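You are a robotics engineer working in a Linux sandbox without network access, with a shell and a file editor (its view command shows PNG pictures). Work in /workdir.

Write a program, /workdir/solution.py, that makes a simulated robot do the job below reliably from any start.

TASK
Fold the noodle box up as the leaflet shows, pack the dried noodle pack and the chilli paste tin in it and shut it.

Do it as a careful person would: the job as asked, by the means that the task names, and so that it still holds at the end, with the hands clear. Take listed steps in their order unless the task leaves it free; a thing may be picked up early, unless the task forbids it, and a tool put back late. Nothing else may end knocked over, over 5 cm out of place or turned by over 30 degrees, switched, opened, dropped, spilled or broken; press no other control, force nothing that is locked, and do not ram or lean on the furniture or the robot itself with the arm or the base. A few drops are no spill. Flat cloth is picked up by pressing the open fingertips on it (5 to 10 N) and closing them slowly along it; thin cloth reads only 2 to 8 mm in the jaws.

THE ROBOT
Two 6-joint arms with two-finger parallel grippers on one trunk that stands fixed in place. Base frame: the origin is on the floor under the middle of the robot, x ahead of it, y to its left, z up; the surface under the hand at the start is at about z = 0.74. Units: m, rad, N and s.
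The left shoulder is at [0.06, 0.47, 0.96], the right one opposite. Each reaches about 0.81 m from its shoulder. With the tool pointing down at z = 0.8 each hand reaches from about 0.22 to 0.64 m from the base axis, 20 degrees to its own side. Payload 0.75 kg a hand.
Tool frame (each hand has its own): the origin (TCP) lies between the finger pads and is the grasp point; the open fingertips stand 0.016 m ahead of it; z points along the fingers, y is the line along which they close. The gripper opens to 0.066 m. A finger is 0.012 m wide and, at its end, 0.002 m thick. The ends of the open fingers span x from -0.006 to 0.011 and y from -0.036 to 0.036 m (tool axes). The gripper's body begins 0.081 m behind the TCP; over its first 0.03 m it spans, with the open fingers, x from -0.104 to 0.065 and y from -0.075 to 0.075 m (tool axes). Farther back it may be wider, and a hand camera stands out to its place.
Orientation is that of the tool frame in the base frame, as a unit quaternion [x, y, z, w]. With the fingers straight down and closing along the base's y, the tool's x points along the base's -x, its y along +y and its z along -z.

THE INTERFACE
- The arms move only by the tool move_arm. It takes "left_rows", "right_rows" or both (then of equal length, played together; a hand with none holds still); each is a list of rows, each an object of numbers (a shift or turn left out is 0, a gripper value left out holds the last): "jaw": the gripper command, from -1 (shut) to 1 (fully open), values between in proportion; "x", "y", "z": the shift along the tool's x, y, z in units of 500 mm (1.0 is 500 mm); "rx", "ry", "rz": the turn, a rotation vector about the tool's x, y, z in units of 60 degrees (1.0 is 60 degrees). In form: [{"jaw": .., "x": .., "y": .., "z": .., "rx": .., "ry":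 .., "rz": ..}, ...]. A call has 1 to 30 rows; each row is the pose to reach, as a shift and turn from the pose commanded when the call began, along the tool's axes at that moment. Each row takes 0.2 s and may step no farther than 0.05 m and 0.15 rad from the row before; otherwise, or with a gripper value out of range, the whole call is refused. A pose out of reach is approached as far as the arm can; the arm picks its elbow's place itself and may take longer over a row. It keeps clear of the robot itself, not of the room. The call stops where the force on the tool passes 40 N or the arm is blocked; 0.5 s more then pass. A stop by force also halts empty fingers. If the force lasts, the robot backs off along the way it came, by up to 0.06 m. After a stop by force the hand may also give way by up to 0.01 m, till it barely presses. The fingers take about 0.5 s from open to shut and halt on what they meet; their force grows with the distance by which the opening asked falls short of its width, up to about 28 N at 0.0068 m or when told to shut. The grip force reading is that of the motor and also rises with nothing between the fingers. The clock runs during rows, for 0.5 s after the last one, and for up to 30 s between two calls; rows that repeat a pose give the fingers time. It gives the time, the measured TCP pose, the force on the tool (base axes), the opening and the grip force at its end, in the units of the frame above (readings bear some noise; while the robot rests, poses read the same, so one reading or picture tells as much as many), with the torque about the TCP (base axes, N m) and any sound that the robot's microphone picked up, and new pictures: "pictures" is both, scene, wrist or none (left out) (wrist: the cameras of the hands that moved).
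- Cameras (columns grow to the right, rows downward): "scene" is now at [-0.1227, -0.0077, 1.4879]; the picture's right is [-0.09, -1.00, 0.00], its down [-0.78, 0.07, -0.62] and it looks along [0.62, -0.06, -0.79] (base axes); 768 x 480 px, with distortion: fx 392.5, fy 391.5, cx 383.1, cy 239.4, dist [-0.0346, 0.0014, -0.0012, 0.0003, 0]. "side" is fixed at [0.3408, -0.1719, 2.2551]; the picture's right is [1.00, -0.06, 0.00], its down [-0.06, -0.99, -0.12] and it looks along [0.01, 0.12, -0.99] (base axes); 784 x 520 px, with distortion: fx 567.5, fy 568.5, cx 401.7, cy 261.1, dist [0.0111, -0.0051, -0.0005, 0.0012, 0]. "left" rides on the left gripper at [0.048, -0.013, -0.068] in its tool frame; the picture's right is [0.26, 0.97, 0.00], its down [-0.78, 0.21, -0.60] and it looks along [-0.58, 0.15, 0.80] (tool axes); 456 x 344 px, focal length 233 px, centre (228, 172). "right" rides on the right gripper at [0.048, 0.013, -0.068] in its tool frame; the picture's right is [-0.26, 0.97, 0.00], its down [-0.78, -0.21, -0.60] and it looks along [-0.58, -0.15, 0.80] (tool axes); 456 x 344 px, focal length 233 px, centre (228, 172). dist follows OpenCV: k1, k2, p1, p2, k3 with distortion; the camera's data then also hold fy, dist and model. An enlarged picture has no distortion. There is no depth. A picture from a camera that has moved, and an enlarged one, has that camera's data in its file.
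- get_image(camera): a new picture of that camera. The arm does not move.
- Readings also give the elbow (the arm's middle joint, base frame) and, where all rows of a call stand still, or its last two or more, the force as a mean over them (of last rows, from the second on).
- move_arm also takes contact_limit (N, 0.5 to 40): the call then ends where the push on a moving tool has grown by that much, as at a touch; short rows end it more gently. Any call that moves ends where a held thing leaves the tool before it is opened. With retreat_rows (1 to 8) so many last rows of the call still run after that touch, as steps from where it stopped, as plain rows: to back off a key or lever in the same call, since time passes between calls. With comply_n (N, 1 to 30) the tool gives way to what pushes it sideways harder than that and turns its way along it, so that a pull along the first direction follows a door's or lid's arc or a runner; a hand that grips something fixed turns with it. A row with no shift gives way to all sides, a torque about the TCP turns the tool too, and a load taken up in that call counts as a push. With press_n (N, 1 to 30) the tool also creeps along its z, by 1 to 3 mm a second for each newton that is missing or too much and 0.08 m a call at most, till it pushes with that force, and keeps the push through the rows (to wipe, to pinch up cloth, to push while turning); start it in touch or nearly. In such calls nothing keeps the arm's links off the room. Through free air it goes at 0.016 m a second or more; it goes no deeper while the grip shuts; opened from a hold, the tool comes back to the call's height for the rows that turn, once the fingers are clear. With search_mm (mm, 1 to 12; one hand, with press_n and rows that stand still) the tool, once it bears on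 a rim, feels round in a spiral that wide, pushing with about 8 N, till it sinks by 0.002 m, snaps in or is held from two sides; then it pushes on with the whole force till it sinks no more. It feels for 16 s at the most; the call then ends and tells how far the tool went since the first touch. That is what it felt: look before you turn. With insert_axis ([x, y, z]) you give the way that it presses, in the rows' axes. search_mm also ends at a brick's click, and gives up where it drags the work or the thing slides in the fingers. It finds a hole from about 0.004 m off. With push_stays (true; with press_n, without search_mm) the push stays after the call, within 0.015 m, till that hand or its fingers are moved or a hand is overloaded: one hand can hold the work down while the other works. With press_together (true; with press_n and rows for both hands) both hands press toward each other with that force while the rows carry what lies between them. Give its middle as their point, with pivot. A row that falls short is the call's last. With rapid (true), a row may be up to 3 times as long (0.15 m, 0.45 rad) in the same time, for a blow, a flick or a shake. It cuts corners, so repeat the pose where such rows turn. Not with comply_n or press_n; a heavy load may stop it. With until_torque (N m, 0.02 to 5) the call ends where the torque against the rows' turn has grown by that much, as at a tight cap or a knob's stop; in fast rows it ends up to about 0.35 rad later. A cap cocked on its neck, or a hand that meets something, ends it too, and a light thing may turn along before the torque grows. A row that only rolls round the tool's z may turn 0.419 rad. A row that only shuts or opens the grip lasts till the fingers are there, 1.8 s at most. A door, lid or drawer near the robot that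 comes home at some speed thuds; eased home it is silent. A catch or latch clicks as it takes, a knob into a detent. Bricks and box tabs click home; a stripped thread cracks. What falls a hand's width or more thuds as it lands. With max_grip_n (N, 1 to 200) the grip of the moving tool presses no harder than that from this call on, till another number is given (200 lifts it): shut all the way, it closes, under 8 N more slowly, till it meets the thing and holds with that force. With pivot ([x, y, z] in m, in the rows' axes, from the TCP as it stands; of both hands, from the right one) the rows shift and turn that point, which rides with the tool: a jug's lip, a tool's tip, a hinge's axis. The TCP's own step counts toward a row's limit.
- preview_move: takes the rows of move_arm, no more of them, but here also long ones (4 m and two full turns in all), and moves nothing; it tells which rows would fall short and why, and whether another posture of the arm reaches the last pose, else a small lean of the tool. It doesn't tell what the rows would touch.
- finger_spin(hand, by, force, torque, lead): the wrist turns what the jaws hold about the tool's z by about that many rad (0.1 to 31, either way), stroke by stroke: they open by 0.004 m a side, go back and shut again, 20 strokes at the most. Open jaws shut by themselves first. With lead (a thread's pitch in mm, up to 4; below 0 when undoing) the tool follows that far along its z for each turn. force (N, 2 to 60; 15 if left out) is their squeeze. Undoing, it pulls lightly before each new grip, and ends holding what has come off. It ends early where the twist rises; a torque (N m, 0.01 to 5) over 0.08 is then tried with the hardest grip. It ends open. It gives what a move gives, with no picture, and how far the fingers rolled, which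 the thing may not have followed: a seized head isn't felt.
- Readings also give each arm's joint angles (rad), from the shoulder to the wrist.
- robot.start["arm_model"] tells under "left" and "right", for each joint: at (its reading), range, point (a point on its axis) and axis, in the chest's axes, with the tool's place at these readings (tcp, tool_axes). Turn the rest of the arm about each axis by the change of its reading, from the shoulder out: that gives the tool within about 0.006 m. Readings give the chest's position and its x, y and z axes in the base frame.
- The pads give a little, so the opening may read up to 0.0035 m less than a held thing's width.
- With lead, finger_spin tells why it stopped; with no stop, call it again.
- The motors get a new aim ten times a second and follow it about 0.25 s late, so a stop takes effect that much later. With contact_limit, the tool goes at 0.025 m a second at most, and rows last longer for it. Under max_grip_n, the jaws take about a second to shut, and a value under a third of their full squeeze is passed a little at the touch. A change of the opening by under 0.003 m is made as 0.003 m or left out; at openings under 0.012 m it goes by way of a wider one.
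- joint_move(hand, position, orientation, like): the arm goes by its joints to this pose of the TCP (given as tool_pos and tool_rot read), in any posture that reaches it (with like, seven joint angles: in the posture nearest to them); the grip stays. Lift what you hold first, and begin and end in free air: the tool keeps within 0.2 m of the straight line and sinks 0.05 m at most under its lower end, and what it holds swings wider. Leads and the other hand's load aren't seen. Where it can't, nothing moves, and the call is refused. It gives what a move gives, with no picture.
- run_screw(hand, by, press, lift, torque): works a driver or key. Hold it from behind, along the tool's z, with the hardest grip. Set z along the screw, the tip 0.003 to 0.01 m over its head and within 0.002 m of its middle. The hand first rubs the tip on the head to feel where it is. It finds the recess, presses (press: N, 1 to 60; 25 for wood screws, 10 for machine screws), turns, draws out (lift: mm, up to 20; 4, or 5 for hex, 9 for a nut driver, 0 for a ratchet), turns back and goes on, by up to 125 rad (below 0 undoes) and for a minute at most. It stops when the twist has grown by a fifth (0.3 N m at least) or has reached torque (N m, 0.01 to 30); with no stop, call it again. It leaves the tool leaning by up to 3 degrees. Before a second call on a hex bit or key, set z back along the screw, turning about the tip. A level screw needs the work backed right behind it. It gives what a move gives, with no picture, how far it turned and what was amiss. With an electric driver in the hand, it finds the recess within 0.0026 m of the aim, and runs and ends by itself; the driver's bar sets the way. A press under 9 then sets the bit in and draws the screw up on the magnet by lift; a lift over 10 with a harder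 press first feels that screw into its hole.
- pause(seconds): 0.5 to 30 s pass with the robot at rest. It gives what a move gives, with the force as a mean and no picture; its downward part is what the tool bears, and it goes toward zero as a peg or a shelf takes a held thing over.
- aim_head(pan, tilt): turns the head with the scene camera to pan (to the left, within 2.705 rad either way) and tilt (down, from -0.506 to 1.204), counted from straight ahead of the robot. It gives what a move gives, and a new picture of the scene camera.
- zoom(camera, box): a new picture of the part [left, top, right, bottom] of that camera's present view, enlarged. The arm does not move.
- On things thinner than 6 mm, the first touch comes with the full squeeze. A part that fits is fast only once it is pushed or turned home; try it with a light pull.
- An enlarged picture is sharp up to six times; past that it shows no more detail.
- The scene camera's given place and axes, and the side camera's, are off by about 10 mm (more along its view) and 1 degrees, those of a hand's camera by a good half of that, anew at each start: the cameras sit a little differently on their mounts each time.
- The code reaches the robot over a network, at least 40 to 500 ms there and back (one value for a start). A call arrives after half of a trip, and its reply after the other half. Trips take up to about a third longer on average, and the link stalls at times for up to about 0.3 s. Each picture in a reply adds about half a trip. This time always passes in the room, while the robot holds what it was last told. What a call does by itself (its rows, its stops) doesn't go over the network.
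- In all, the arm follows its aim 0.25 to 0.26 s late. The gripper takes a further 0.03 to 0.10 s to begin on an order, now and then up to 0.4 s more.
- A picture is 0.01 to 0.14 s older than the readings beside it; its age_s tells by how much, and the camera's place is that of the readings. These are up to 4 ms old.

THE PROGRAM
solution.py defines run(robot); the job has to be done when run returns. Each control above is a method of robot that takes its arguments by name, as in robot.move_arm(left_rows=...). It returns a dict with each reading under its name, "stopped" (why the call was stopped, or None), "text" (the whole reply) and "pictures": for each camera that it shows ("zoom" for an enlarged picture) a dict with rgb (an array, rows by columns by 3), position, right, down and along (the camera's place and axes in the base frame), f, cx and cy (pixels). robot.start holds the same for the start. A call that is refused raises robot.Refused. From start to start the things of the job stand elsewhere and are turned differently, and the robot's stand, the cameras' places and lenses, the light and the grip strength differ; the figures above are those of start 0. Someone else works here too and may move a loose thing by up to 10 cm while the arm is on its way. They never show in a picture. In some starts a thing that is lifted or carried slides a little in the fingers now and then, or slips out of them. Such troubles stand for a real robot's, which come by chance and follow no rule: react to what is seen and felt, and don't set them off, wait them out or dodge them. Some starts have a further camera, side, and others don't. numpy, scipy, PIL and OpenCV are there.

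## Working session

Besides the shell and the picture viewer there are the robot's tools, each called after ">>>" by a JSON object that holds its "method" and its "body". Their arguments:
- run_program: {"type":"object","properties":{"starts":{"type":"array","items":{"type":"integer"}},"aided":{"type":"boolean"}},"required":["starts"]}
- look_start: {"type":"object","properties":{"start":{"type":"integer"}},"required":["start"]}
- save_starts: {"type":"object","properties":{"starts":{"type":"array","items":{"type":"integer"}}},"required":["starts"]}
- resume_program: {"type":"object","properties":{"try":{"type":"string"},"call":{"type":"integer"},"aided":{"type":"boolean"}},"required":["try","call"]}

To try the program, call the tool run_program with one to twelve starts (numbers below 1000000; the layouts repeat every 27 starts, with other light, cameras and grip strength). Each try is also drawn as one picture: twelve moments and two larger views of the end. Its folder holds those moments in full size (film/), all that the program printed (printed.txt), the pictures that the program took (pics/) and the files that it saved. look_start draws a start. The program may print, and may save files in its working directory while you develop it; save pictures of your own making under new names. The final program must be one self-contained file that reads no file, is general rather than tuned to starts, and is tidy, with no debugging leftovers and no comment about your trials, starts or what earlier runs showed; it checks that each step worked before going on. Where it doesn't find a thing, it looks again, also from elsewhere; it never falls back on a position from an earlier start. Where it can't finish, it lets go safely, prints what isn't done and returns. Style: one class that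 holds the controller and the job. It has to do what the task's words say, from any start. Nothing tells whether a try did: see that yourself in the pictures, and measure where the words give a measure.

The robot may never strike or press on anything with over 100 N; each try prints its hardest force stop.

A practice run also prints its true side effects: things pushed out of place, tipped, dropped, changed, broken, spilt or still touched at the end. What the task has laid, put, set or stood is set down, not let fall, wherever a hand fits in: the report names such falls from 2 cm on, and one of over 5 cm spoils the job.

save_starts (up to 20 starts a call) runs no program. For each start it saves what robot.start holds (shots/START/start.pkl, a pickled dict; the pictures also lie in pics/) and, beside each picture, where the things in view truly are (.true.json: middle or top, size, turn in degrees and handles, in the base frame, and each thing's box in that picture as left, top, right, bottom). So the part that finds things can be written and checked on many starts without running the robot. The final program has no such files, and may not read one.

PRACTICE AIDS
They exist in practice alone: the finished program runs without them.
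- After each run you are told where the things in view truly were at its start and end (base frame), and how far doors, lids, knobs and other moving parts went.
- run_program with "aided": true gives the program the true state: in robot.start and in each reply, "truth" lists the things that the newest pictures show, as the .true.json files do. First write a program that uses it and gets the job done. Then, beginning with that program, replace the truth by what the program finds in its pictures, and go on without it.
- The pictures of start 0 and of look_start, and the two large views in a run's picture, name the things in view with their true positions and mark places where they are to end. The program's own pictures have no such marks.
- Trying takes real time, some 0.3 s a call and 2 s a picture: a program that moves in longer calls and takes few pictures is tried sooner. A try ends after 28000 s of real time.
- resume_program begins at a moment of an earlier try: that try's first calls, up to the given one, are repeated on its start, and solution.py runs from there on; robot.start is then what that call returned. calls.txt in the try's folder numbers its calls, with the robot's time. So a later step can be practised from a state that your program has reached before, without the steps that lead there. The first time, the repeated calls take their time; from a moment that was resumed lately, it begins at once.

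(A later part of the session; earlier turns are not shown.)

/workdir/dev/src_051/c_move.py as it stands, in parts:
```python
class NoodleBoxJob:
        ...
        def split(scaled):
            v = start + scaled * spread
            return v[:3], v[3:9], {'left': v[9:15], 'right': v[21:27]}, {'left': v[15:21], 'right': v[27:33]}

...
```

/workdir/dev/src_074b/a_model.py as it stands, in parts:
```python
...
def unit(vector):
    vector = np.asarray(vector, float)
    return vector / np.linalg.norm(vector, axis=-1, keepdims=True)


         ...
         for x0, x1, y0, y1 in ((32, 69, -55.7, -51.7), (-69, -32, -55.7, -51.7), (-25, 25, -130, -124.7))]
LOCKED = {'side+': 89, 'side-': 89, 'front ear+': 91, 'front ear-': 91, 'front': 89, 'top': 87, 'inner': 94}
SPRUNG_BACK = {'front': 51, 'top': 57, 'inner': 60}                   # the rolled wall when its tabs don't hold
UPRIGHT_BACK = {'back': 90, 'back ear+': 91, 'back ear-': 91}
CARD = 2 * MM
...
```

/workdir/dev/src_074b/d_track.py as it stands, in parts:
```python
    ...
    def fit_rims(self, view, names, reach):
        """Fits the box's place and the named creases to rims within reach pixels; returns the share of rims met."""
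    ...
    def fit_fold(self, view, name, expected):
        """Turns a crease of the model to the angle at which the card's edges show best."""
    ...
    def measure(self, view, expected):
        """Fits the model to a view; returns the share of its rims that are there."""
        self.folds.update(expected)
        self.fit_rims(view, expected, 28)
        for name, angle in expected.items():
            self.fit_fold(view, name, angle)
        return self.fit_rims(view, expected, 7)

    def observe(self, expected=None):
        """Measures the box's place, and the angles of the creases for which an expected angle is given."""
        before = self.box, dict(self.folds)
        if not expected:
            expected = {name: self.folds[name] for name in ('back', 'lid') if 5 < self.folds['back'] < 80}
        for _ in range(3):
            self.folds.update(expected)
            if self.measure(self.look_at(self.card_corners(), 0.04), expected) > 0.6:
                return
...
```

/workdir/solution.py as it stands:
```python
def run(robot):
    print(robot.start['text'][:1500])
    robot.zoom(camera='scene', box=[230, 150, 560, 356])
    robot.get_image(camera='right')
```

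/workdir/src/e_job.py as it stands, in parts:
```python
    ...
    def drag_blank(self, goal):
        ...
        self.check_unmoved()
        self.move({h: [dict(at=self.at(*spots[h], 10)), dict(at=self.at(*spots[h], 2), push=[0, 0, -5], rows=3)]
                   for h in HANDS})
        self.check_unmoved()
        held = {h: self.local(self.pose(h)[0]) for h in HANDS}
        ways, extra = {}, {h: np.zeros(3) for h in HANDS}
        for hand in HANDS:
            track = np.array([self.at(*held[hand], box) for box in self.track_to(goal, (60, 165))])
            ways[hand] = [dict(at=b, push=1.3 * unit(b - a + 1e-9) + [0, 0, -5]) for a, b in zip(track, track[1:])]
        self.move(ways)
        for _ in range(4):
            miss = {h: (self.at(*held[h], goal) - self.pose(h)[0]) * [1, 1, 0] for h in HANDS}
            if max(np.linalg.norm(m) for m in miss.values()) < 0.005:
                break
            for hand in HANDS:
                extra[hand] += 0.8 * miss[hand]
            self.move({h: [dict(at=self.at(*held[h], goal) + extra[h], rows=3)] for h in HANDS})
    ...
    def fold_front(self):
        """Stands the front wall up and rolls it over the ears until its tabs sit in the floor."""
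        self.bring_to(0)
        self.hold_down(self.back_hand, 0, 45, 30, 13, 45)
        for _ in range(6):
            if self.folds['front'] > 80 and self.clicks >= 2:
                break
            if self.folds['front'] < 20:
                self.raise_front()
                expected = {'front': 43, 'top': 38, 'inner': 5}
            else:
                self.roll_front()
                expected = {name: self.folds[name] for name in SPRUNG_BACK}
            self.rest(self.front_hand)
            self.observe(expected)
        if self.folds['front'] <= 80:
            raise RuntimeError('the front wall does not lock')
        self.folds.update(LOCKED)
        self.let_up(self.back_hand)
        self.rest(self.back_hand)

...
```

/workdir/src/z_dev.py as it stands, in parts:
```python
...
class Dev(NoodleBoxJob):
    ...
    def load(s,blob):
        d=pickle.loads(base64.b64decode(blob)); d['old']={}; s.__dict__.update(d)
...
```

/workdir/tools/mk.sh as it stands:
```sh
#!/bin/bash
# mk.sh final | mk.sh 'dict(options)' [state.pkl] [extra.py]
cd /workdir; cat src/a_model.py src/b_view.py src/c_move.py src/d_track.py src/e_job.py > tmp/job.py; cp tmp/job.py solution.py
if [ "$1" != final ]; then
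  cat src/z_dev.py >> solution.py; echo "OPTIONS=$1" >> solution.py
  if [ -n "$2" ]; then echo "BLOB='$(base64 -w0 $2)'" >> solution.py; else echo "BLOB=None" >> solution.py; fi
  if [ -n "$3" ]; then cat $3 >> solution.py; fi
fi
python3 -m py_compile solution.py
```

```bash
cd /workdir && cat > tmp/dr.py <<'E'
import glob,re,sys
for f in [f for p in sys.argv[1:] for f in sorted(glob.glob(f'/workdir/runs/{p}/log.txt'))]:
    L=open(f).read().split('\n'); o=[]; 
    for i,l in enumerate(L):
        if 'let_up' in l and 'drag_blank' in L[i-1]:
            k=i-1
            while 'drag_blank' in L[k]: k-=1
            m=re.search(r'\|box (\S+) (\S+) (\S+)',L[i-1]); e=re.search(r'\|box (\S+) (\S+) (\S+)',l)
            o.append(f"({m[1]},{m[2]},{m[3]})x{i-1-k}->[{e[1]},{e[2]},{e[3]}]")
    print(f.split('/')[-2],' '.join(o))
E
python3 tmp/dr.py '064_*' '061_*' '073_*'
```

```text
064_start147 (48,-49,22.6)x1->[-4,2,-3.5] (6,76,3.8)x1->[-1,-6,-0.3]
064_start149 (-66,43,17.1)x5->[26,7,-13.2] (-27,-12,7.4)x2->[-3,1,-5.5] (1,-0,4.2)x1->[-2,-0,-1.3] (10,80,2.9)x1->[-2,-2,-0.3]
064_start151 (22,-94,-2.5)x2->[-2,3,-0.4] (9,73,0.8)x1->[-2,-5,-0.4]
064_start152 (-50,84,-14.9)x1->[-5,-1,2.1] (17,77,-2.1)x1->[-4,-4,0.5]
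064_start153 (17,-62,-7.9)x1->[-4,2,2.3] (11,72,-0.6)x1->[-3,-4,0.6]
064_start154 (12,-69,13.7)x1->[-2,4,-1.2] (14,-6,2.0)x1->[1,-0,-0.1] (1,80,1.2)x2->[-3,-3,0.7]
064_start155 (12,33,16.4)x1->[-0,-1,-5.5] (0,1,3.9)x1->[1,-0,-1.7] (6,78,2.8)x4->[-3,-4,-0.4]
064_start156 (60,-57,5.4)x1->[-2,3,-0.4] (10,72,1.6)x1->[-2,-4,0.3]
064_start158 (15,-75,23.1)x1->[2,3,-1.7] (4,73,3.6)x2->[-2,-3,-0.3]
064_start160 (-39,-10,-14.9)x1->[0,7,6.6] (-1,-6,-4.3)x1->[0,1,2.2] (10,74,-0.6)x1->[-3,-6,0.3]
064_start161 (17,-163,3.7)x1->[-5,10,0.5] (7,-12,-0.6)x1->[1,0,0.2] (5,76,-0.6)x1->[-3,-4,0.5]
064_start162 (-21,-179,-12.1)x1->[-9,7,3.3] (11,-7,-3.6)x1->[-2,1,0.8] (5,75,-1.7)x1->[-3,-3,0.1]
061_start104 (15,-74,23.1)x1->[1,3,-2.0] (10,-8,4.7)x1->[-1,-0,-1.1] (-1,77,-1.1)x1->[-3,-4,0.5]
061_start105 (31,-135,6.7)x1->[-13,16,-4.4] (15,-14,4.2)x1->[1,-0,-0.5] (6,77,1.3)x1->[-2,-2,0.0]
061_start107 (18,-161,3.8)x1->[-4,12,0.4] (3,-11,-0.4)x1->[1,1,0.1] (7,78,-1.1)x2->[-3,-2,-0.2] (-0,270,16.8)x3->[-19,-66,9.3] (-1,67,-4.6)x1->[-10,-5,4.5] (-1,7,-2.2)x5->[-9,1,2.6]
061_start81 (-21,-177,-12.1)x1->[-8,7,3.7] (9,-7,-3.9)x1->[-2,1,0.8] (8,75,-1.6)x1->[-1,-4,-0.1]
061_start82 (11,-29,17.8)x1->[4,2,-2.7] (2,74,4.0)x2->[-3,-3,-0.7]
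061_start84 (-81,3,-27.4)x1->[8,7,6.7] (-12,-5,-4.2)x5->[-5,2,2.6] (13,-5,-1.6)x1->[-0,-1,0.6] (5,79,-0.4)x1->[-2,-3,0.4]
061_start85 (26,-16,26.7)x1->[5,3,-6.5] (-2,-2,4.9)x1->[4,1,-1.8] (4,79,2.4)x2->[-2,-3,-0.5]
061_start86 (-74,-9,32.4)x1->[-8,9,-7.6] (5,-12,6.1)x1->[-2,-2,-1.6] (19,-1,-2.7)x1->[1,1,1.0] (6,76,-2.2)x1->[-2,-4,0.0]
061_start87 (22,-114,8.6)x1->[-4,5,-0.9] (11,70,2.0)x1->[-2,-4,0.4]
061_start93 (46,-50,22.0)x1->[-7,2,-4.0] (7,-4,3.7)x1->[-4,0,-1.5] (9,75,1.6)x1->[-2,-4,0.4]
061_start94 (22,-103,29.7)x1->[1,4,-2.6] (1,71,3.5)x1->[-2,-2,-0.7]
061_start95 (-58,50,13.0)x3->[36,8,-17.3] (-31,-22,11.0)x1->[-0,-4,-6.3] (-1,5,4.3)x1->[-0,1,-1.8] (6,75,4.0)x1->[-1,-4,-0.3]
073_start11 (-30,38,-22.4)x1->[-3,1,2.0] (10,75,-2.3)x1->[-3,-4,0.4]
073_start2 (-56,-49,20.6)x1->[3,3,-4.2] (7,70,2.3)x1->[-3,-4,-0.5]
073_start3 (-77,1,-24.9)x1->[14,8,9.3] (-23,-4,-3.9)x5->[-10,2,5.4] (8,-4,-3.0)x1->[-2,-2,2.3] (15,77,-0.6)x2->[-3,-5,0.7]
073_start6 (23,-116,8.3)x1->[-3,4,-1.0] (7,72,2.9)x2->[-3,-4,-0.0]
073_start7 (-56,-108,-7.8)x1->[2,4,1.3] (8,71,0.7)x1->[-2,-4,0.3]
073_start9 (37,-35,0.0)x5->[-4,1,0.5] (11,75,0.6)x1->[-3,-5,0.0]
```

```bash
cd /workdir && python3 - <<'E'
def sub(p,pairs):
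    s=open(p).read()
    for a,b in pairs:
        assert s.count(a)==1,(p,a,s.count(a))
        s=s.replace(a,b)
    open(p,'w').write(s)
sub('src/e_job.py',[("push=1.3 * unit(b - a + 1e-9) + [0, 0, -5])","push=2.2 * unit(b - a + 1e-9) + [0, 0, -8.5])")])
sub('src/d_track.py',[('''        """Fits the model to a view; returns the share of its rims that are there."""
        self.folds.update(expected)
        self.fit_rims(view, expected, 28)
        for name, angle in expected.items():
            self.fit_fold(view, name, angle)
        return self.fit_rims(view, expected, 7)
''','''        """Fits the model to a view; returns the share of its rims that are there.

        The front wall's creases hang together, so each shape that it comes to rest in is tried as well."""
        box, folds, fits = self.box, self.folds, []
        for guess in [expected] + [shape for shape in FRONT_SHAPES if shape != expected and 'front' in expected]:
            self.box, self.folds = box, {**folds, **guess}
            self.fit_rims(view, guess, 28)
            for name, angle in guess.items():
                self.fit_fold(view, name, angle)
            fits.append((self.fit_rims(view, guess, 7), self.box, self.folds))
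            if fits[0][0] > 0.93:
                break
        share, self.box, self.folds = max(fits, key=lambda fit: fit[0])
        return share
''')])
sub('src/a_model.py',[('''LOCKED = {'side+': 89, 'side-': 89, 'front ear+': 91, 'front ear-': 91, 'front': 89, 'top': 87, 'inner': 94}
SPRUNG_BACK = {'front': 51, 'top': 57, 'inner': 60}                   # the rolled wall when its tabs don't hold
''','''# the front wall at rest: flat, raised, sprung back from a roll in which its tabs didn't hold, and rolled
FRONT_SHAPES = [dict(front=front, top=top, inner=inner) for front, top, inner in
                ((0, 0, 0), (43, 38, 5), (51, 57, 60), (89, 87, 94))]
RAISED, SPRUNG_BACK, ROLLED = FRONT_SHAPES[1:]
LOCKED = {'side+': 89, 'side-': 89, 'front ear+': 91, 'front ear-': 91, **ROLLED}
''')])
sub('src/e_job.py',[("                expected = {'front': 43, 'top': 38, 'inner': 5}\n","                expected = RAISED\n"),
("for name in SPRUNG_BACK}","for name in ROLLED}")])
E
cat > tmp/f4b.py <<'E'
import pickle,sys,numpy as np
O=pickle.load(open(f'/workdir/tmp/front4_plain.pkl','rb'))
bad=0
for o in O:
    for k in range(4):
        f=o['fits'][k] if o['fits'][k][0]>0.93 else max(o['fits'],key=lambda f:f[0])
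        if abs(f[2]-o['true'][0])>6: bad+=1; print(o['run'],o['i'],k,np.round(o['true']),f.round(2))
print(bad,len(O)*4, 'single-start bad', sum(abs(f[2]-o['true'][0])>6 for o in O for f in o['fits']))
print('highest share of a wrong fit',sorted(round(float(f[0]),2) for o in O for f in o['fits'] if abs(f[2]-o['true'][0])>6)[-10:])
print('margin right-wrong',sorted(round(float(max([f[0] for f in o['fits'] if abs(f[2]-o['true'][0])<=6]+[0])-max([f[0] for f in o['fits'] if abs(f[2]-o['true'][0])>6]+[0])),2) for o in O)[:12])
print('margin right-wrong ev',sorted(round(float(max([f[1] for f in o['fits'] if abs(f[2]-o['true'][0])<=6]+[0])-max([f[1] for f in o['fits'] if abs(f[2]-o['true'][0])>6]+[0]))) for o in O)[:12])
E
python3 tmp/f4b.py
cat > tmp/x_first.py <<'E'
_b=Dev.bring_to
def bring_to(s,aside):
    _b(s,aside); raise KeyboardInterrupt
Dev.bring_to=bring_to
E
tools/mk.sh 'dict(use_truth=False,last=2)' '' tmp/x_first.py
```

```text
061_start107 34 0 [47. 59. 30.] [  0.3  -44.96   7.09  -0.16   3.02]
061_start107 34 1 [47. 59. 30.] [  0.3  -44.96   7.09  -0.16   3.02]
061_start107 34 2 [47. 59. 30.] [  0.3  -44.96   7.09  -0.16   3.02]
061_start107 34 3 [47. 59. 30.] [  0.3  -44.96   7.09  -0.16   3.02]
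4 628 single-start bad 131
highest share of a wrong fit [0.89, 0.89, 0.89, 0.89, 0.9, 0.9, 0.9, 0.9, 0.91, 0.91]
margin right-wrong [-0.3, 0.02, 0.05, 0.05, 0.06, 0.06, 0.06, 0.07, 0.07, 0.08, 0.08, 0.08]
margin right-wrong ev [0, 11, 11, 16, 18, 21, 21, 22, 22, 24, 26, 29]
```

>>> {"method": "run_program", "body": {"starts": [203,149,95,3,86], "aided": true}}

```text
start 203: the program ran to its end; ended at 162 s after 109 calls; force stops 0; side effects: none; picture: runs/078_start203/film.png
truly, at the start (base frame, m): noodle box middle [0.347, 0.141, 0.741], turned 150.0 degrees; dried noodle pack middle [0.36, 0.545, 0.749], turned 88.0 degrees; noodle box inside top [0.346, 0.138, 0.742], turned 150.0 degrees; chilli paste tin middle [0.506, -0.306, 0.748], turned 122.0 degrees; noodle box right front ear middle [0.286, 0.277, 0.741], turned to -0.0 degrees (shut 90.0, open 0.0); noodle box inner wall middle [0.429, 0.28, 0.741], turned to -0.0 degrees (shut 90.0, open 0.0); noodle box wall top middle [0.412, 0.251, 0.741], turned to -0.0 degrees (shut 90.0, open 0.0); noodle box front wall middle [0.394, 0.22, 0.741], turned to -0.0 degrees (shut 90.0, open 0.0); noodle box right side middle [0.242, 0.203, 0.741], turned to 0.0 degrees (shut 90.0, open 0.0); noodle box left front ear middle [0.496, 0.153, 0.741], turned to -0.0 degrees (shut 90.0, open 0.0); noodle box right back ear middle [0.198, 0.142, 0.741], turned to 0.0 degrees (shut 90.0, open 0.0); noodle box back wall middle [0.3, 0.06, 0.741], turned to -0.0 degrees (shut 90.0, open 0.0); noodle box left side middle [0.452, 0.079, 0.741], turned to 0.0 degrees (shut 90.0, open 0.0); noodle box left back ear middle [0.42, 0.011, 0.741], turned to 0.0 degrees (shut 90.0, open 0.0)
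truly, at the end (base frame, m): noodle box middle [0.402, 0.078, 0.741], turned 176.0 degrees; dried noodle pack middle [0.36, 0.545, 0.749], turned 88.0 degrees; noodle box inside top [0.402, 0.075, 0.742], turned 176.0 degrees; chilli paste tin middle [0.411, -0.443, 0.748], turned 106.0 degrees; noodle box inner wall middle [0.414, 0.24, 0.741], turned to -0.0 degrees (shut 90.0, open 0.0); noodle box wall top middle [0.411, 0.205, 0.741], turned to 0.7 degrees (shut 90.0, open 0.0); noodle box right front ear middle [0.287, 0.173, 0.741], turned to 0.1 degrees (shut 90.0, open 0.0); noodle box lid tongue middle [0.384, -0.176, 0.741], turned to 0.7 degrees (shut 90.0, open 0.0); noodle box front wall middle [0.409, 0.17, 0.741], turned to 0.0 degrees (shut 90.0, open 0.0); noodle box lid middle [0.389, -0.105, 0.741], turned to 0.1 degrees (shut 90.0, open 0.0); noodle box left front ear middle [0.53, 0.155, 0.741], turned to 0.2 degrees (shut 90.0, open 0.0); noodle box right side middle [0.28, 0.087, 0.741], turned to 0.0 degrees (shut 90.0, open 0.0)
truly, parts that move: noodle box right front ear turns from 90 (shut) to 0 (open) degrees: -0 at the start, -0 to 0.1 on the way, 0.1 at the end; noodle box inner wall turns from 90 (shut) to 0 (open) degrees: -0 at the start, -0 to -0 on the way, -0 at the end; noodle box wall top turns from 90 (shut) to 0 (open) degrees: -0 at the start, -0 to 0.7 on the way, 0.7 at the end; noodle box front wall turns from 90 (shut) to 0 (open) degrees: -0 at the start, -0.1 to -0 on the way, 0 at the end; noodle box right side turns from 90 (shut) to 0 (open) degrees: 0 at the start, 0 to 0 on the way, 0 at the end; noodle box left front ear turns from 90 (shut) to 0 (open) degrees: -0 at the start, -0 to 0.2 on the way, 0.2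 at the end; noodle box right back ear turns from 90 (shut) to 0 (open) degrees: 0 at the start, 0 to 0 on the way, -0 at the end; noodle box back wall turns from 90 (shut) to 0 (open) degrees: -0 at the start, -0.2 to -0 on the way, -0.1 at the end

start 149: the program ran to its end; ended at 177 s after 111 calls; force stops 0; side effects: none; picture: runs/078_start149/film.png
truly, at the start (base frame, m): noodle box middle [0.347, 0.141, 0.741], turned 150.0 degrees; dried noodle pack middle [0.36, 0.545, 0.749], turned 88.0 degrees; noodle box inside top [0.346, 0.138, 0.742], turned 150.0 degrees; chilli paste tin middle [0.506, -0.306, 0.748], turned 122.0 degrees; noodle box inner wall middle [0.429, 0.28, 0.741], turned to -0.0 degrees (shut 90.0, open 0.0); noodle box wall top middle [0.412, 0.251, 0.741], turned to -0.0 degrees (shut 90.0, open 0.0); noodle box front wall middle [0.394, 0.22, 0.741], turned to -0.0 degrees (shut 90.0, open 0.0); noodle box right front ear middle [0.286, 0.277, 0.741], turned to -0.0 degrees (shut 90.0, open 0.0); noodle box lid middle [0.254, -0.018, 0.741], turned to 0.0 degrees (shut 90.0, open 0.0); noodle box back wall middle [0.3, 0.06, 0.741], turned to -0.0 degrees (shut 90.0, open 0.0); noodle box right side middle [0.242, 0.203, 0.741], turned to 0.0 degrees (shut 90.0, open 0.0); noodle box lid tongue middle [0.218, -0.079, 0.741], turned to 0.0 degrees (shut 90.0, open 0.0); noodle box left front ear middle [0.496, 0.153, 0.741], turned to -0.0 degrees (shut 90.0, open 0.0); noodle box left back ear middle [0.42, 0.011, 0.741], turned to 0.0 degrees (shut 90.0, open 0.0); noodle box right back ear middle [0.198, 0.142, 0.741], turned to 0.0 degrees (shut 90.0, open 0.0); noodle box left side middle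 [0.452, 0.079, 0.741], turned to 0.0 degrees (shut 90.0, open 0.0)
truly, at the end (base frame, m): noodle box middle [0.401, 0.076, 0.741], turned 175.0 degrees; dried noodle pack middle [0.36, 0.545, 0.749], turned 88.0 degrees; noodle box inside top [0.401, 0.074, 0.742], turned 175.0 degrees; chilli paste tin middle [0.407, -0.442, 0.748], turned 107.0 degrees; noodle box inner wall middle [0.415, 0.238, 0.741], turned to -0.0 degrees (shut 90.0, open 0.0); noodle box wall top middle [0.412, 0.203, 0.741], turned to 0.7 degrees (shut 90.0, open 0.0); noodle box right front ear middle [0.288, 0.173, 0.741], turned to 0.1 degrees (shut 90.0, open 0.0); noodle box lid tongue middle [0.378, -0.177, 0.741], turned to 0.8 degrees (shut 90.0, open 0.0); noodle box front wall middle [0.409, 0.168, 0.741], turned to 0.0 degrees (shut 90.0, open 0.0); noodle box lid middle [0.385, -0.107, 0.741], turned to 0.1 degrees (shut 90.0, open 0.0); noodle box right side middle [0.279, 0.087, 0.741], turned to 0.0 degrees (shut 90.0, open 0.0); noodle box left front ear middle [0.53, 0.151, 0.741], turned to 0.1 degrees (shut 90.0, open 0.0)
truly, parts that move: noodle box inner wall turns from 90 (shut) to 0 (open) degrees: -0 at the start, -0 to -0 on the way, -0 at the end; noodle box wall top turns from 90 (shut) to 0 (open) degrees: -0 at the start, -0 to 0.7 on the way, 0.7 at the end; noodle box front wall turns from 90 (shut) to 0 (open) degrees: -0 at the start, -0.1 to -0 on the way, 0 at the end; noodle box right front ear turns from 90 (shut) to 0 (open) degrees: -0 at the start, -0 to 0.1 on the way, 0.1 at the end; noodle box lid turns from 90 (shut) to 0 (open) degrees: 0 at the start, 0 to 0.1 on the way, 0.1 at the end; noodle box back wall turns from 90 (shut) to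 0 (open) degrees: -0 at the start, -0.1 to -0 on the way, -0.1 at the end; noodle box right side turns from 90 (shut) to 0 (open) degrees: 0 at the start, 0 to 0 on the way, 0 at the end; noodle box lid tongue turns from 90 (shut) to 0 (open) degrees: 0 at the start, 0 to 0.8 on the way, 0.8 at the end

start 95: the program ran to its end; ended at 160 s after 109 calls; force stops 0; side effects: none; picture: runs/078_start95/film.png
truly, at the start (base frame, m): noodle box middle [0.347, 0.141, 0.741], turned 150.0 degrees; dried noodle pack middle [0.36, 0.545, 0.749], turned 88.0 degrees; noodle box inside top [0.346, 0.138, 0.742], turned 150.0 degrees; chilli paste tin middle [0.506, -0.306, 0.748], turned 122.0 degrees; noodle box lid middle [0.254, -0.018, 0.741], turned to 0.0 degrees (shut 90.0, open 0.0); noodle box left back ear middle [0.42, 0.011, 0.741], turned to 0.0 degrees (shut 90.0, open 0.0); noodle box back wall middle [0.3, 0.06, 0.741], turned to -0.0 degrees (shut 90.0, open 0.0); noodle box lid tongue middle [0.218, -0.079, 0.741], turned to 0.0 degrees (shut 90.0, open 0.0); noodle box left side middle [0.452, 0.079, 0.741], turned to 0.0 degrees (shut 90.0, open 0.0); noodle box right back ear middle [0.198, 0.142, 0.741], turned to 0.0 degrees (shut 90.0, open 0.0); noodle box inner wall middle [0.429, 0.28, 0.741], turned to -0.0 degrees (shut 90.0, open 0.0); noodle box left front ear middle [0.496, 0.153, 0.741], turned to -0.0 degrees (shut 90.0, open 0.0); noodle box wall top middle [0.412, 0.251, 0.741], turned to -0.0 degrees (shut 90.0, open 0.0); noodle box right side middle [0.242, 0.203, 0.741], turned to 0.0 degrees (shut 90.0, open 0.0); noodle box front wall middle [0.394, 0.22, 0.741], turned to -0.0 degrees (shut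 90.0, open 0.0); noodle box right front ear middle [0.286, 0.277, 0.741], turned to -0.0 degrees (shut 90.0, open 0.0)
truly, at the end (base frame, m): noodle box middle [0.401, 0.079, 0.741], turned 175.0 degrees; dried noodle pack middle [0.36, 0.545, 0.749], turned 88.0 degrees; noodle box inside top [0.401, 0.076, 0.742], turned 175.0 degrees; chilli paste tin middle [0.41, -0.443, 0.748], turned 106.0 degrees; noodle box inner wall middle [0.414, 0.24, 0.741], turned to -0.0 degrees (shut 90.0, open 0.0); noodle box wall top middle [0.411, 0.205, 0.741], turned to 0.6 degrees (shut 90.0, open 0.0); noodle box right front ear middle [0.287, 0.174, 0.741], turned to 0.1 degrees (shut 90.0, open 0.0); noodle box lid tongue middle [0.38, -0.175, 0.741], turned to 1.1 degrees (shut 90.0, open 0.0); noodle box front wall middle [0.408, 0.171, 0.741], turned to 0.0 degrees (shut 90.0, open 0.0); noodle box lid middle [0.386, -0.105, 0.741], turned to 0.1 degrees (shut 90.0, open 0.0); noodle box right side middle [0.279, 0.089, 0.741], turned to 0.0 degrees (shut 90.0, open 0.0); noodle box left front ear middle [0.529, 0.154, 0.741], turned to 0.2 degrees (shut 90.0, open 0.0)
truly, parts that move: noodle box lid turns from 90 (shut) to 0 (open) degrees: 0 at the start, 0 to 0.1 on the way, 0.1 at the end; noodle box left back ear turns from 90 (shut) to 0 (open) degrees: 0 at the start, 0 to 0 on the way, -0 at the end; noodle box back wall turns from 90 (shut) to 0 (open) degrees: -0 at the start, -0.2 to -0 on the way, -0.1 at the end; noodle box lid tongue turns from 90 (shut) to 0 (open) degrees: 0 at the start, 0 to 1.1 on the way, 1.1 at the end; noodle box left side turns from 90 (shut) to 0 (open) degrees: 0 at the start, 0 to 0 on the way, 0 at the end; noodle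 box right back ear turns from 90 (shut) to 0 (open) degrees: 0 at the start, 0 to 0 on the way, -0 at the end; noodle box inner wall turns from 90 (shut) to 0 (open) degrees: -0 at the start, -0 to -0 on the way, -0 at the end; noodle box left front ear turns from 90 (shut) to 0 (open) degrees: -0 at the start, -0 to 0.2 on the way, 0.2 at the end

start 3: the program ran to its end; ended at 163 s after 115 calls; force stops 0; side effects: none; picture: runs/078_start3/film.png
truly, at the start (base frame, m): noodle box middle [0.339, 0.032, 0.741], turned -146.0 degrees; dried noodle pack middle [0.392, 0.463, 0.749], turned -123.0 degrees; noodle box inside top [0.34, 0.029, 0.742], turned -146.0 degrees; chilli paste tin middle [0.333, -0.255, 0.748], turned 66.0 degrees; noodle box right back ear middle [0.274, -0.103, 0.741], turned to 0.0 degrees (shut 90.0, open 0.0); noodle box back wall middle [0.391, -0.046, 0.741], turned to -0.0 degrees (shut 90.0, open 0.0); noodle box lid middle [0.442, -0.121, 0.741], turned to 0.0 degrees (shut 90.0, open 0.0); noodle box right side middle [0.237, -0.037, 0.741], turned to 0.0 degrees (shut 90.0, open 0.0); noodle box left front ear middle [0.391, 0.171, 0.741], turned to -0.0 degrees (shut 90.0, open 0.0); noodle box lid tongue middle [0.481, -0.179, 0.741], turned to 0.0 degrees (shut 90.0, open 0.0); noodle box wall top middle [0.267, 0.137, 0.741], turned to -0.0 degrees (shut 90.0, open 0.0); noodle box inner wall middle [0.248, 0.166, 0.741], turned to -0.0 degrees (shut 90.0, open 0.0); noodle box front wall middle [0.287, 0.108, 0.741], turned to -0.0 degrees (shut 90.0, open 0.0); noodle box left side middle [0.44, 0.1, 0.741], turned to 0.0 degrees (shut 90.0, open 0.0); noodle box right front ear middle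 [0.189, 0.035, 0.741], turned to -0.0 degrees (shut 90.0, open 0.0); noodle box left back ear middle [0.487, 0.042, 0.741], turned to 0.0 degrees (shut 90.0, open 0.0)
truly, at the end (base frame, m): noodle box middle [0.415, 0.08, 0.741], turned -178.0 degrees; dried noodle pack middle [0.392, 0.463, 0.749], turned -123.0 degrees; noodle box inside top [0.415, 0.077, 0.742], turned -178.0 degrees; chilli paste tin middle [0.418, -0.439, 0.748], turned 21.0 degrees; noodle box inner wall middle [0.41, 0.242, 0.741], turned to -0.0 degrees (shut 90.0, open 0.0); noodle box wall top middle [0.411, 0.207, 0.741], turned to 0.6 degrees (shut 90.0, open 0.0); noodle box lid tongue middle [0.424, -0.175, 0.741], turned to 1.0 degrees (shut 90.0, open 0.0); noodle box front wall middle [0.412, 0.172, 0.741], turned to -0.0 degrees (shut 90.0, open 0.0); noodle box right front ear middle [0.291, 0.162, 0.741], turned to 0.0 degrees (shut 90.0, open 0.0); noodle box left front ear middle [0.534, 0.17, 0.741], turned to 0.1 degrees (shut 90.0, open 0.0); noodle box lid middle [0.421, -0.104, 0.741], turned to 0.0 degrees (shut 90.0, open 0.0); noodle box right side middle [0.293, 0.076, 0.741], turned to 0.1 degrees (shut 90.0, open 0.0)
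truly, parts that move: noodle box right back ear turns from 90 (shut) to 0 (open) degrees: 0 at the start, 0 to 0 on the way, 0 at the end; noodle box back wall turns from 90 (shut) to 0 (open) degrees: -0 at the start, -0.1 to -0 on the way, -0 at the end; noodle box lid turns from 90 (shut) to 0 (open) degrees: 0 at the start, 0 to 0.1 on the way, 0 at the end; noodle box right side turns from 90 (shut) to 0 (open) degrees: 0 at the start, 0 to 0.1 on the way, 0.1 at the end; noodle box left front ear turns from 90 (shut) to 0 (open) degrees: -0 at the start, -0 to 0.1 on the way, 0.1 at the end; noodle box lid tongue turns from 90 (shut) to 0 (open) degrees: 0 at the start, 0 to 1 on the way, 1 at the end; noodle box wall top turns from 90 (shut) to 0 (open) degrees: -0 at the start, -0 to 0.6 on the way, 0.6 at the end; noodle box inner wall turns from 90 (shut) to 0 (open) degrees: -0 at the start, -0 to -0 on the way, -0 at the end

start 86: the program ran to its end; ended at 161 s after 119 calls; force stops 0; side effects: none; picture: runs/078_start86/film.png
truly, at the start (base frame, m): noodle box middle [0.371, -0.018, 0.741], turned -40.0 degrees; dried noodle pack middle [0.432, 0.34, 0.749], turned 49.0 degrees; noodle box inside top [0.372, -0.016, 0.742], turned -40.0 degrees; chilli paste tin middle [0.279, -0.37, 0.748], turned -99.0 degrees; noodle box wall top middle [0.288, -0.116, 0.741], turned to -0.0 degrees (shut 90.0, open 0.0); noodle box inner wall middle [0.266, -0.142, 0.741], turned to -0.0 degrees (shut 90.0, open 0.0); noodle box front wall middle [0.311, -0.089, 0.741], turned to -0.0 degrees (shut 90.0, open 0.0); noodle box right front ear middle [0.408, -0.163, 0.741], turned to -0.0 degrees (shut 90.0, open 0.0); noodle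 box left back ear middle [0.32, 0.122, 0.741], turned to 0.0 degrees (shut 90.0, open 0.0); noodle box left side middle [0.277, 0.06, 0.741], turned to 0.0 degrees (shut 90.0, open 0.0); noodle box right side middle [0.464, -0.097, 0.741], turned to 0.0 degrees (shut 90.0, open 0.0); noodle box left front ear middle [0.222, -0.006, 0.741], turned to -0.0 degrees (shut 90.0, open 0.0); noodle box back wall middle [0.431, 0.053, 0.741], turned to -0.0 degrees (shut 90.0, open 0.0); noodle box right back ear middle [0.517, -0.045, 0.741], turned to 0.0 degrees (shut 90.0, open 0.0); noodle box lid middle [0.489, 0.122, 0.741], turned to 0.0 degrees (shut 90.0, open 0.0); noodle box lid tongue middle [0.535, 0.176, 0.741], turned to 0.0 degrees (shut 90.0, open 0.0)
truly, at the end (base frame, m): noodle box middle [0.415, -0.085, 0.741], turned 0.0 degrees; dried noodle pack middle [0.417, 0.438, 0.749], turned 0.0 degrees; noodle box inside top [0.415, -0.083, 0.742], turned 0.0 degrees; chilli paste tin middle [0.279, -0.37, 0.748], turned -99.0 degrees; noodle box inner wall middle [0.415, -0.247, 0.742], turned to -0.0 degrees (shut 90.0, open 0.0); noodle box wall top middle [0.415, -0.213, 0.741], turned to 0.9 degrees (shut 90.0, open 0.0); noodle box left front ear middle [0.294, -0.172, 0.741], turned to 0.0 degrees (shut 90.0, open 0.0); noodle box front wall middle [0.415, -0.178, 0.741], turned to -0.0 degrees (shut 90.0, open 0.0); noodle box lid tongue middle [0.414, 0.169, 0.741], turned to 1.3 degrees (shut 90.0, open 0.0); noodle box right front ear middle [0.537, -0.171, 0.741], turned to 0.1 degrees (shut 90.0, open 0.0); noodle box lid middle [0.415, 0.099, 0.741], turned to 0.0 degrees (shut 90.0, open 0.0); noodle box left side middle [0.293, -0.086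, 0.741], turned to 0.0 degrees (shut 90.0, open 0.0)
truly, parts that move: noodle box wall top turns from 90 (shut) to 0 (open) degrees: -0 at the start, -0 to 0.9 on the way, 0.9 at the end; noodle box inner wall turns from 90 (shut) to 0 (open) degrees: -0 at the start, -0 to -0 on the way, -0 at the end; noodle box front wall turns from 90 (shut) to 0 (open) degrees: -0 at the start, -0.1 to -0 on the way, -0 at the end; noodle box right front ear turns from 90 (shut) to 0 (open) degrees: -0 at the start, -0 to 0.1 on the way, 0.1 at the end; noodle box left back ear turns from 90 (shut) to 0 (open) degrees: 0 at the start, 0 to 0 on the way, 0 at the end; noodle box left side turns from 90 (shut) to 0 (open) degrees: 0 at the start, 0 to 0 on the way, 0 at the end; noodle box right side turns from 90 (shut) to 0 (open) degrees: 0 at the start, 0 to 0 on the way, 0 at the end; noodle box left front ear turns from 90 (shut) to 0 (open) degrees: -0 at the start, -0 to -0 on the way, 0 at the end
```

```bash
cd /workdir && python3 tmp/dr.py '078_*'; grep -h "drag_blank" runs/078_*/log.txt | awk '{print $2, $(NF-1), $NF}' | sort | awk '{a[$1]=a[$1]" "$2"/"$3} END{for(k in a)print k,a[k]}'
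```

```text
078_start149 (-79,29,25.0)x5->[8,2,-5.2]
078_start203 (-79,27,26.3)x3->[6,-1,-4.0]
078_start3 (-79,3,-28.3)x1->[10,8,6.1] (-9,-4,-4.0)x1->[1,2,2.0]
078_start86 (-71,-13,34.1)x1->[-2,7,-6.0] (1,-12,6.1)x5->[-1,-3,0.3]
078_start95 (-78,27,25.7)x3->[6,-2,-4.7]
drag_blank:952  18/20 20/22 21/12 21/13 22/17 22/18 22/23 22/8 23/14 23/16 24/8 8/18
drag_blank:935  10/6 10/8 5/9 6/9 7/8 7/9 8/11
drag_blank:945  13/18 18/14 18/18 19/20 20/18 22/17 9/5
drag_blank:937  11/17 14/15 15/14 16/13 17/14 19/17 20/15
```

```bash
cd /workdir && tools/mk.sh final && cp solution.py dev/solution_079.py && rm -rf dev/src_079 && cp -r src dev/src_079
```

```text
(no output)
```

>>> {"method": "run_program", "body": {"starts": [204,205,206,207,208,209,210,211,212,213,214,215]}}

```text
start 204: the program ran to its end; ended at 839 s after 361 calls; force stops 0; side effects: none; picture: runs/079_start204/film.png
truly, at the start (base frame, m): noodle box middle [0.423, 0.042, 0.741], turned -169.0 degrees; dried noodle pack middle [0.34, 0.369, 0.749], turned -112.0 degrees; noodle box inside top [0.424, 0.039, 0.742], turned -169.0 degrees; chilli paste tin middle [0.322, -0.342, 0.748], turned 21.0 degrees; noodle box right back ear middle [0.311, -0.056, 0.741], turned to 0.0 degrees (shut 90.0, open 0.0); noodle box right side middle [0.304, 0.018, 0.741], turned to 0.0 degrees (shut 90.0, open 0.0); noodle box right front ear middle [0.287, 0.103, 0.741], turned to -0.0 degrees (shut 90.0, open 0.0); noodle box wall top middle [0.399, 0.167, 0.741], turned to -0.0 degrees (shut 90.0, open 0.0); noodle box back wall middle [0.442, -0.05, 0.741], turned to -0.0 degrees (shut 90.0, open 0.0); noodle box inner wall middle [0.392, 0.201, 0.741], turned to -0.0 degrees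 (shut 90.0, open 0.0); noodle box front wall middle [0.406, 0.132, 0.741], turned to -0.0 degrees (shut 90.0, open 0.0); noodle box lid middle [0.459, -0.139, 0.741], turned to 0.0 degrees (shut 90.0, open 0.0); noodle box lid tongue middle [0.473, -0.208, 0.741], turned to 0.0 degrees (shut 90.0, open 0.0); noodle box left front ear middle [0.526, 0.15, 0.741], turned to -0.0 degrees (shut 90.0, open 0.0); noodle box left side middle [0.543, 0.065, 0.741], turned to 0.0 degrees (shut 90.0, open 0.0); noodle box left back ear middle [0.564, -0.007, 0.741], turned to 0.0 degrees (shut 90.0, open 0.0)
truly, at the end (base frame, m): noodle box middle [0.414, 0.028, 0.741], turned 179.0 degrees; dried noodle pack middle [0.414, -0.005, 0.751], turned -1.0 degrees; noodle box inside top [0.414, 0.025, 0.742], turned 179.0 degrees; chilli paste tin middle [0.39, 0.054, 0.75], turned -99.0 degrees; noodle box wall top middle [0.415, 0.086, 0.803], turned to 90.8 degrees (shut 90.0, open 0.0); noodle box lid tongue middle [0.415, 0.086, 0.793], turned to 81.6 degrees (shut 90.0, open 0.0); noodle box right front ear middle [0.351, 0.088, 0.772], turned to 90.1 degrees (shut 90.0, open 0.0); noodle box front wall middle [0.415, 0.09, 0.772], turned to 89.2 degrees (shut 90.0, open 0.0); noodle box inner wall middle [0.415, 0.082, 0.772], turned to 90.4 degrees (shut 90.0, open 0.0); noodle box left front ear middle [0.479, 0.086, 0.772], turned to 90.1 degrees (shut 90.0, open 0.0)
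truly, parts that move: noodle box right back ear turns from 90 (shut) to 0 (open) degrees: 0 at the start, 0 to 141.4 on the way, 89.8 at the end; noodle box right side turns from 90 (shut) to 0 (open) degrees: 0 at the start, 0 to 145.8 on the way, 89.1 at the end; noodle box right front ear turns from 90 (shut) to 0 (open) degrees: -0 at the start, -9.7 to 149.5 on the way, 90.1 at the end; noodle box wall top turns from 90 (shut) to 0 (open) degrees: -0 at the start, -0 to 102 on the way, 90.8 at the end; noodle box back wall turns from 90 (shut) to 0 (open) degrees: -0 at the start, -0.8 to 90.5 on the way, 90.3 at the end; noodle box inner wall turns from 90 (shut) to 0 (open) degrees: -0 at the start, -0.1 to 98.6 on the way, 90.4 at the end; noodle box front wall turns from 90 (shut) to 0 (open) degrees: -0 at the start, -0.1 to 90.5 on the way, 89.2 at the end; noodle box lid turns from 90 (shut) to 0 (open) degrees: 0 at the start, -0.2 to 89.9 on the way, 89.9 at the end
The box is folded, packed and shut.

start 205: the program ran to its end; ended at 821 s after 347 calls; force stops 0; side effects: none; picture: runs/079_start205/film.png
truly, at the start (base frame, m): noodle box middle [0.449, -0.014, 0.741], turned -177.0 degrees; dried noodle pack middle [0.525, 0.363, 0.749], turned -138.0 degrees; noodle box inside top [0.449, -0.016, 0.742], turned -177.0 degrees; chilli paste tin middle [0.473, -0.365, 0.748], turned 9.0 degrees; noodle box lid middle [0.458, -0.198, 0.741], turned to 0.0 degrees (shut 90.0, open 0.0); noodle box lid tongue middle [0.462, -0.268, 0.741], turned to 0.0 degrees (shut 90.0, open 0.0); noodle box right back ear middle [0.324, -0.095, 0.741], turned to 0.0 degrees (shut 90.0, open 0.0); noodle box back wall middle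 [0.454, -0.107, 0.741], turned to -0.0 degrees (shut 90.0, open 0.0); noodle box right side middle [0.327, -0.02, 0.741], turned to -0.0 degrees (shut 90.0, open 0.0); noodle box right front ear middle [0.323, 0.066, 0.741], turned to -0.0 degrees (shut 90.0, open 0.0); noodle box inner wall middle [0.441, 0.148, 0.741], turned to -0.0 degrees (shut 90.0, open 0.0); noodle box wall top middle [0.443, 0.113, 0.741], turned to -0.0 degrees (shut 90.0, open 0.0); noodle box left back ear middle [0.581, -0.082, 0.741], turned to 0.0 degrees (shut 90.0, open 0.0); noodle box front wall middle [0.444, 0.078, 0.741], turned to -0.0 degrees (shut 90.0, open 0.0); noodle box left side middle [0.571, -0.008, 0.741], turned to 0.0 degrees (shut 90.0, open 0.0); noodle box left front ear middle [0.566, 0.079, 0.741], turned to -0.0 degrees (shut 90.0, open 0.0)
truly, at the end (base frame, m): noodle box middle [0.415, 0.022, 0.741], turned 180.0 degrees; dried noodle pack middle [0.416, -0.009, 0.751], turned 180.0 degrees; noodle box inside top [0.415, 0.019, 0.742], turned 180.0 degrees; chilli paste tin middle [0.392, 0.047, 0.75], turned -97.0 degrees; noodle box wall top middle [0.416, 0.08, 0.803], turned to 92.3 degrees (shut 90.0, open 0.0); noodle box lid tongue middle [0.416, 0.08, 0.793], turned to 81.4 degrees (shut 90.0, open 0.0); noodle box right front ear middle [0.352, 0.082, 0.772], turned to 89.6 degrees (shut 90.0, open 0.0); noodle box front wall middle [0.416, 0.084, 0.772], turned to 89.3 degrees (shut 90.0, open 0.0); noodle box inner wall middle [0.415, 0.076, 0.772], turned to 88.9 degrees (shut 90.0, open 0.0); noodle box left front ear middle [0.479, 0.081, 0.772], turned to 89.6 degrees (shut 90.0, open 0.0); noodle box right back ear middle [0.339,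 -0.036, 0.779], turned to 89.7 degrees (shut 90.0, open 0.0)
truly, parts that move: noodle box lid turns from 90 (shut) to 0 (open) degrees: 0 at the start, -0.1 to 90.1 on the way, 90.1 at the end; noodle box lid tongue turns from 90 (shut) to 0 (open) degrees: 0 at the start, 0 to 115.4 on the way, 81.4 at the end; noodle box right back ear turns from 90 (shut) to 0 (open) degrees: 0 at the start, -0.1 to 144.5 on the way, 89.7 at the end; noodle box back wall turns from 90 (shut) to 0 (open) degrees: -0 at the start, -0.6 to 90.5 on the way, 90.2 at the end; noodle box right side turns from 90 (shut) to 0 (open) degrees: -0 at the start, -0.1 to 145.7 on the way, 89.2 at the end; noodle box right front ear turns from 90 (shut) to 0 (open) degrees: -0 at the start, -9.6 to 148.3 on the way, 89.6 at the end; noodle box inner wall turns from 90 (shut) to 0 (open) degrees: -0 at the start, -0.1 to 95.4 on the way, 88.9 at the end; noodle box wall top turns from 90 (shut) to 0 (open) degrees: -0 at the start, -0 to 102.1 on the way, 92.3 at the end
The box is folded, packed and shut.

start 206: the program ran to its end; ended at 620 s after 338 calls; force stops 0; side effects: none; picture: runs/079_start206/film.png
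truly, at the start (base frame, m): noodle box middle [0.35, 0.146, 0.741], turned -164.0 degrees; dried noodle pack middle [0.437, 0.378, 0.749], turned -57.0 degrees; noodle box inside top [0.351, 0.143, 0.742], turned -164.0 degrees; chilli paste tin middle [0.345, -0.393, 0.748], turned -145.0 degrees; noodle box left front ear middle [0.442, 0.263, 0.741], turned to -0.0 degrees (shut 90.0, open 0.0); noodle box lid middle [0.402, -0.03, 0.741], turned to 0.0 degrees (shut 90.0, open 0.0); noodle box front wall middle [0.324, 0.235, 0.741], turned to -0.0 degrees (shut 90.0, open 0.0); noodle box wall top middle [0.314, 0.268, 0.741], turned to -0.0 degrees (shut 90.0, open 0.0); noodle box inner wall middle [0.304, 0.301, 0.741], turned to -0.0 degrees (shut 90.0, open 0.0); noodle box lid tongue middle [0.422, -0.098, 0.741], turned to 0.0 degrees (shut 90.0, open 0.0); noodle box back wall middle [0.376, 0.056, 0.741], turned to -0.0 degrees (shut 90.0, open 0.0); noodle box left side middle [0.467, 0.181, 0.741], turned to 0.0 degrees (shut 90.0, open 0.0); noodle box right back ear middle [0.247, 0.038, 0.741], turned to 0.0 degrees (shut 90.0, open 0.0); noodle box left back ear middle [0.495, 0.111, 0.741], turned to 0.0 degrees (shut 90.0, open 0.0); noodle box right side middle [0.233, 0.112, 0.741], turned to 0.0 degrees (shut 90.0, open 0.0); noodle box right front ear middle [0.209, 0.194, 0.741], turned to -0.0 degrees (shut 90.0, open 0.0)
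truly, at the end (base frame, m): noodle box middle [0.358, 0.079, 0.741], turned 152.0 degrees; dried noodle pack middle [0.422, 0.439, 0.749], turned -1.0 degrees; noodle box inside top [0.357, 0.077, 0.742], turned 152.0 degrees; chilli paste tin middle [0.345, -0.393, 0.748], turned -145.0 degrees; noodle box right front ear middle [0.312, 0.201, 0.771], turned to -11.9 degrees (shut 90.0, open 0.0); noodle box inner wall middle [0.434, 0.222, 0.742], turned to 0.2 degrees (shut 90.0, open 0.0); noodle box wall top middle [0.418, 0.192, 0.741], turned to 0.9 degrees (shut 90.0, open 0.0); noodle box front wall middle [0.402, 0.161, 0.741], turned to -0.0 degrees (shut 90.0, open 0.0); noodle box right side middle [0.277, 0.123, 0.772], turned to 87.6 degrees (shut 90.0, open 0.0); noodle box lid tongue middle [0.238, -0.146, 0.741], turned to 0.5 degrees (shut 90.0, open 0.0); noodle box lid middle [0.272, -0.083, 0.741], turned to 0.0 degrees (shut 90.0, open 0.0); noodle box right back ear middle [0.236, 0.061, 0.779], turned to -22.3 degrees (shut 90.0, open 0.0)
truly, parts that move: noodle box left front ear turns from 90 (shut) to 0 (open) degrees: -0 at the start, -0 to 0.2 on the way, 0.1 at the end; noodle box lid turns from 90 (shut) to 0 (open) degrees: 0 at the start, 0 to 0.1 on the way, 0 at the end; noodle box front wall turns from 90 (shut) to 0 (open) degrees: -0 at the start, -0.1 to -0 on the way, -0 at the end; noodle box wall top turns from 90 (shut) to 0 (open) degrees: -0 at the start, -0 to 1.2 on the way, 0.9 at the end; noodle box inner wall turns from 90 (shut) to 0 (open) degrees: -0 at the start, -0 to 0.3 on the way, 0.2 at the end; noodle box lid tongue turns from 90 (shut) to 0 (open) degrees: 0 at the start, 0 to 0.7 on the way, 0.5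 at the end; noodle box back wall turns from 90 (shut) to 0 (open) degrees: -0 at the start, -0.1 to 0.1 on the way, -0 at the end; noodle box left side turns from 90 (shut) to 0 (open) degrees: 0 at the start, 0 to 0.5 on the way, 0.2 at the end
While standing the far side up: the box does not slide into place
While standing the far side up: the box does not slide into place
While standing the far side up: the box does not slide into place
While standing the far side up: the box does not slide into place
Not done: standing the far side up, folding in the front ears, folding in the back ears, rolling the front wall over, raising the back wall and the lid, packing the noodles, packing the tin, shutting the lid

start 207: the program ran to its end; ended at 836 s after 357 calls; force stops 0; side effects: none; picture: runs/079_start207/film.png
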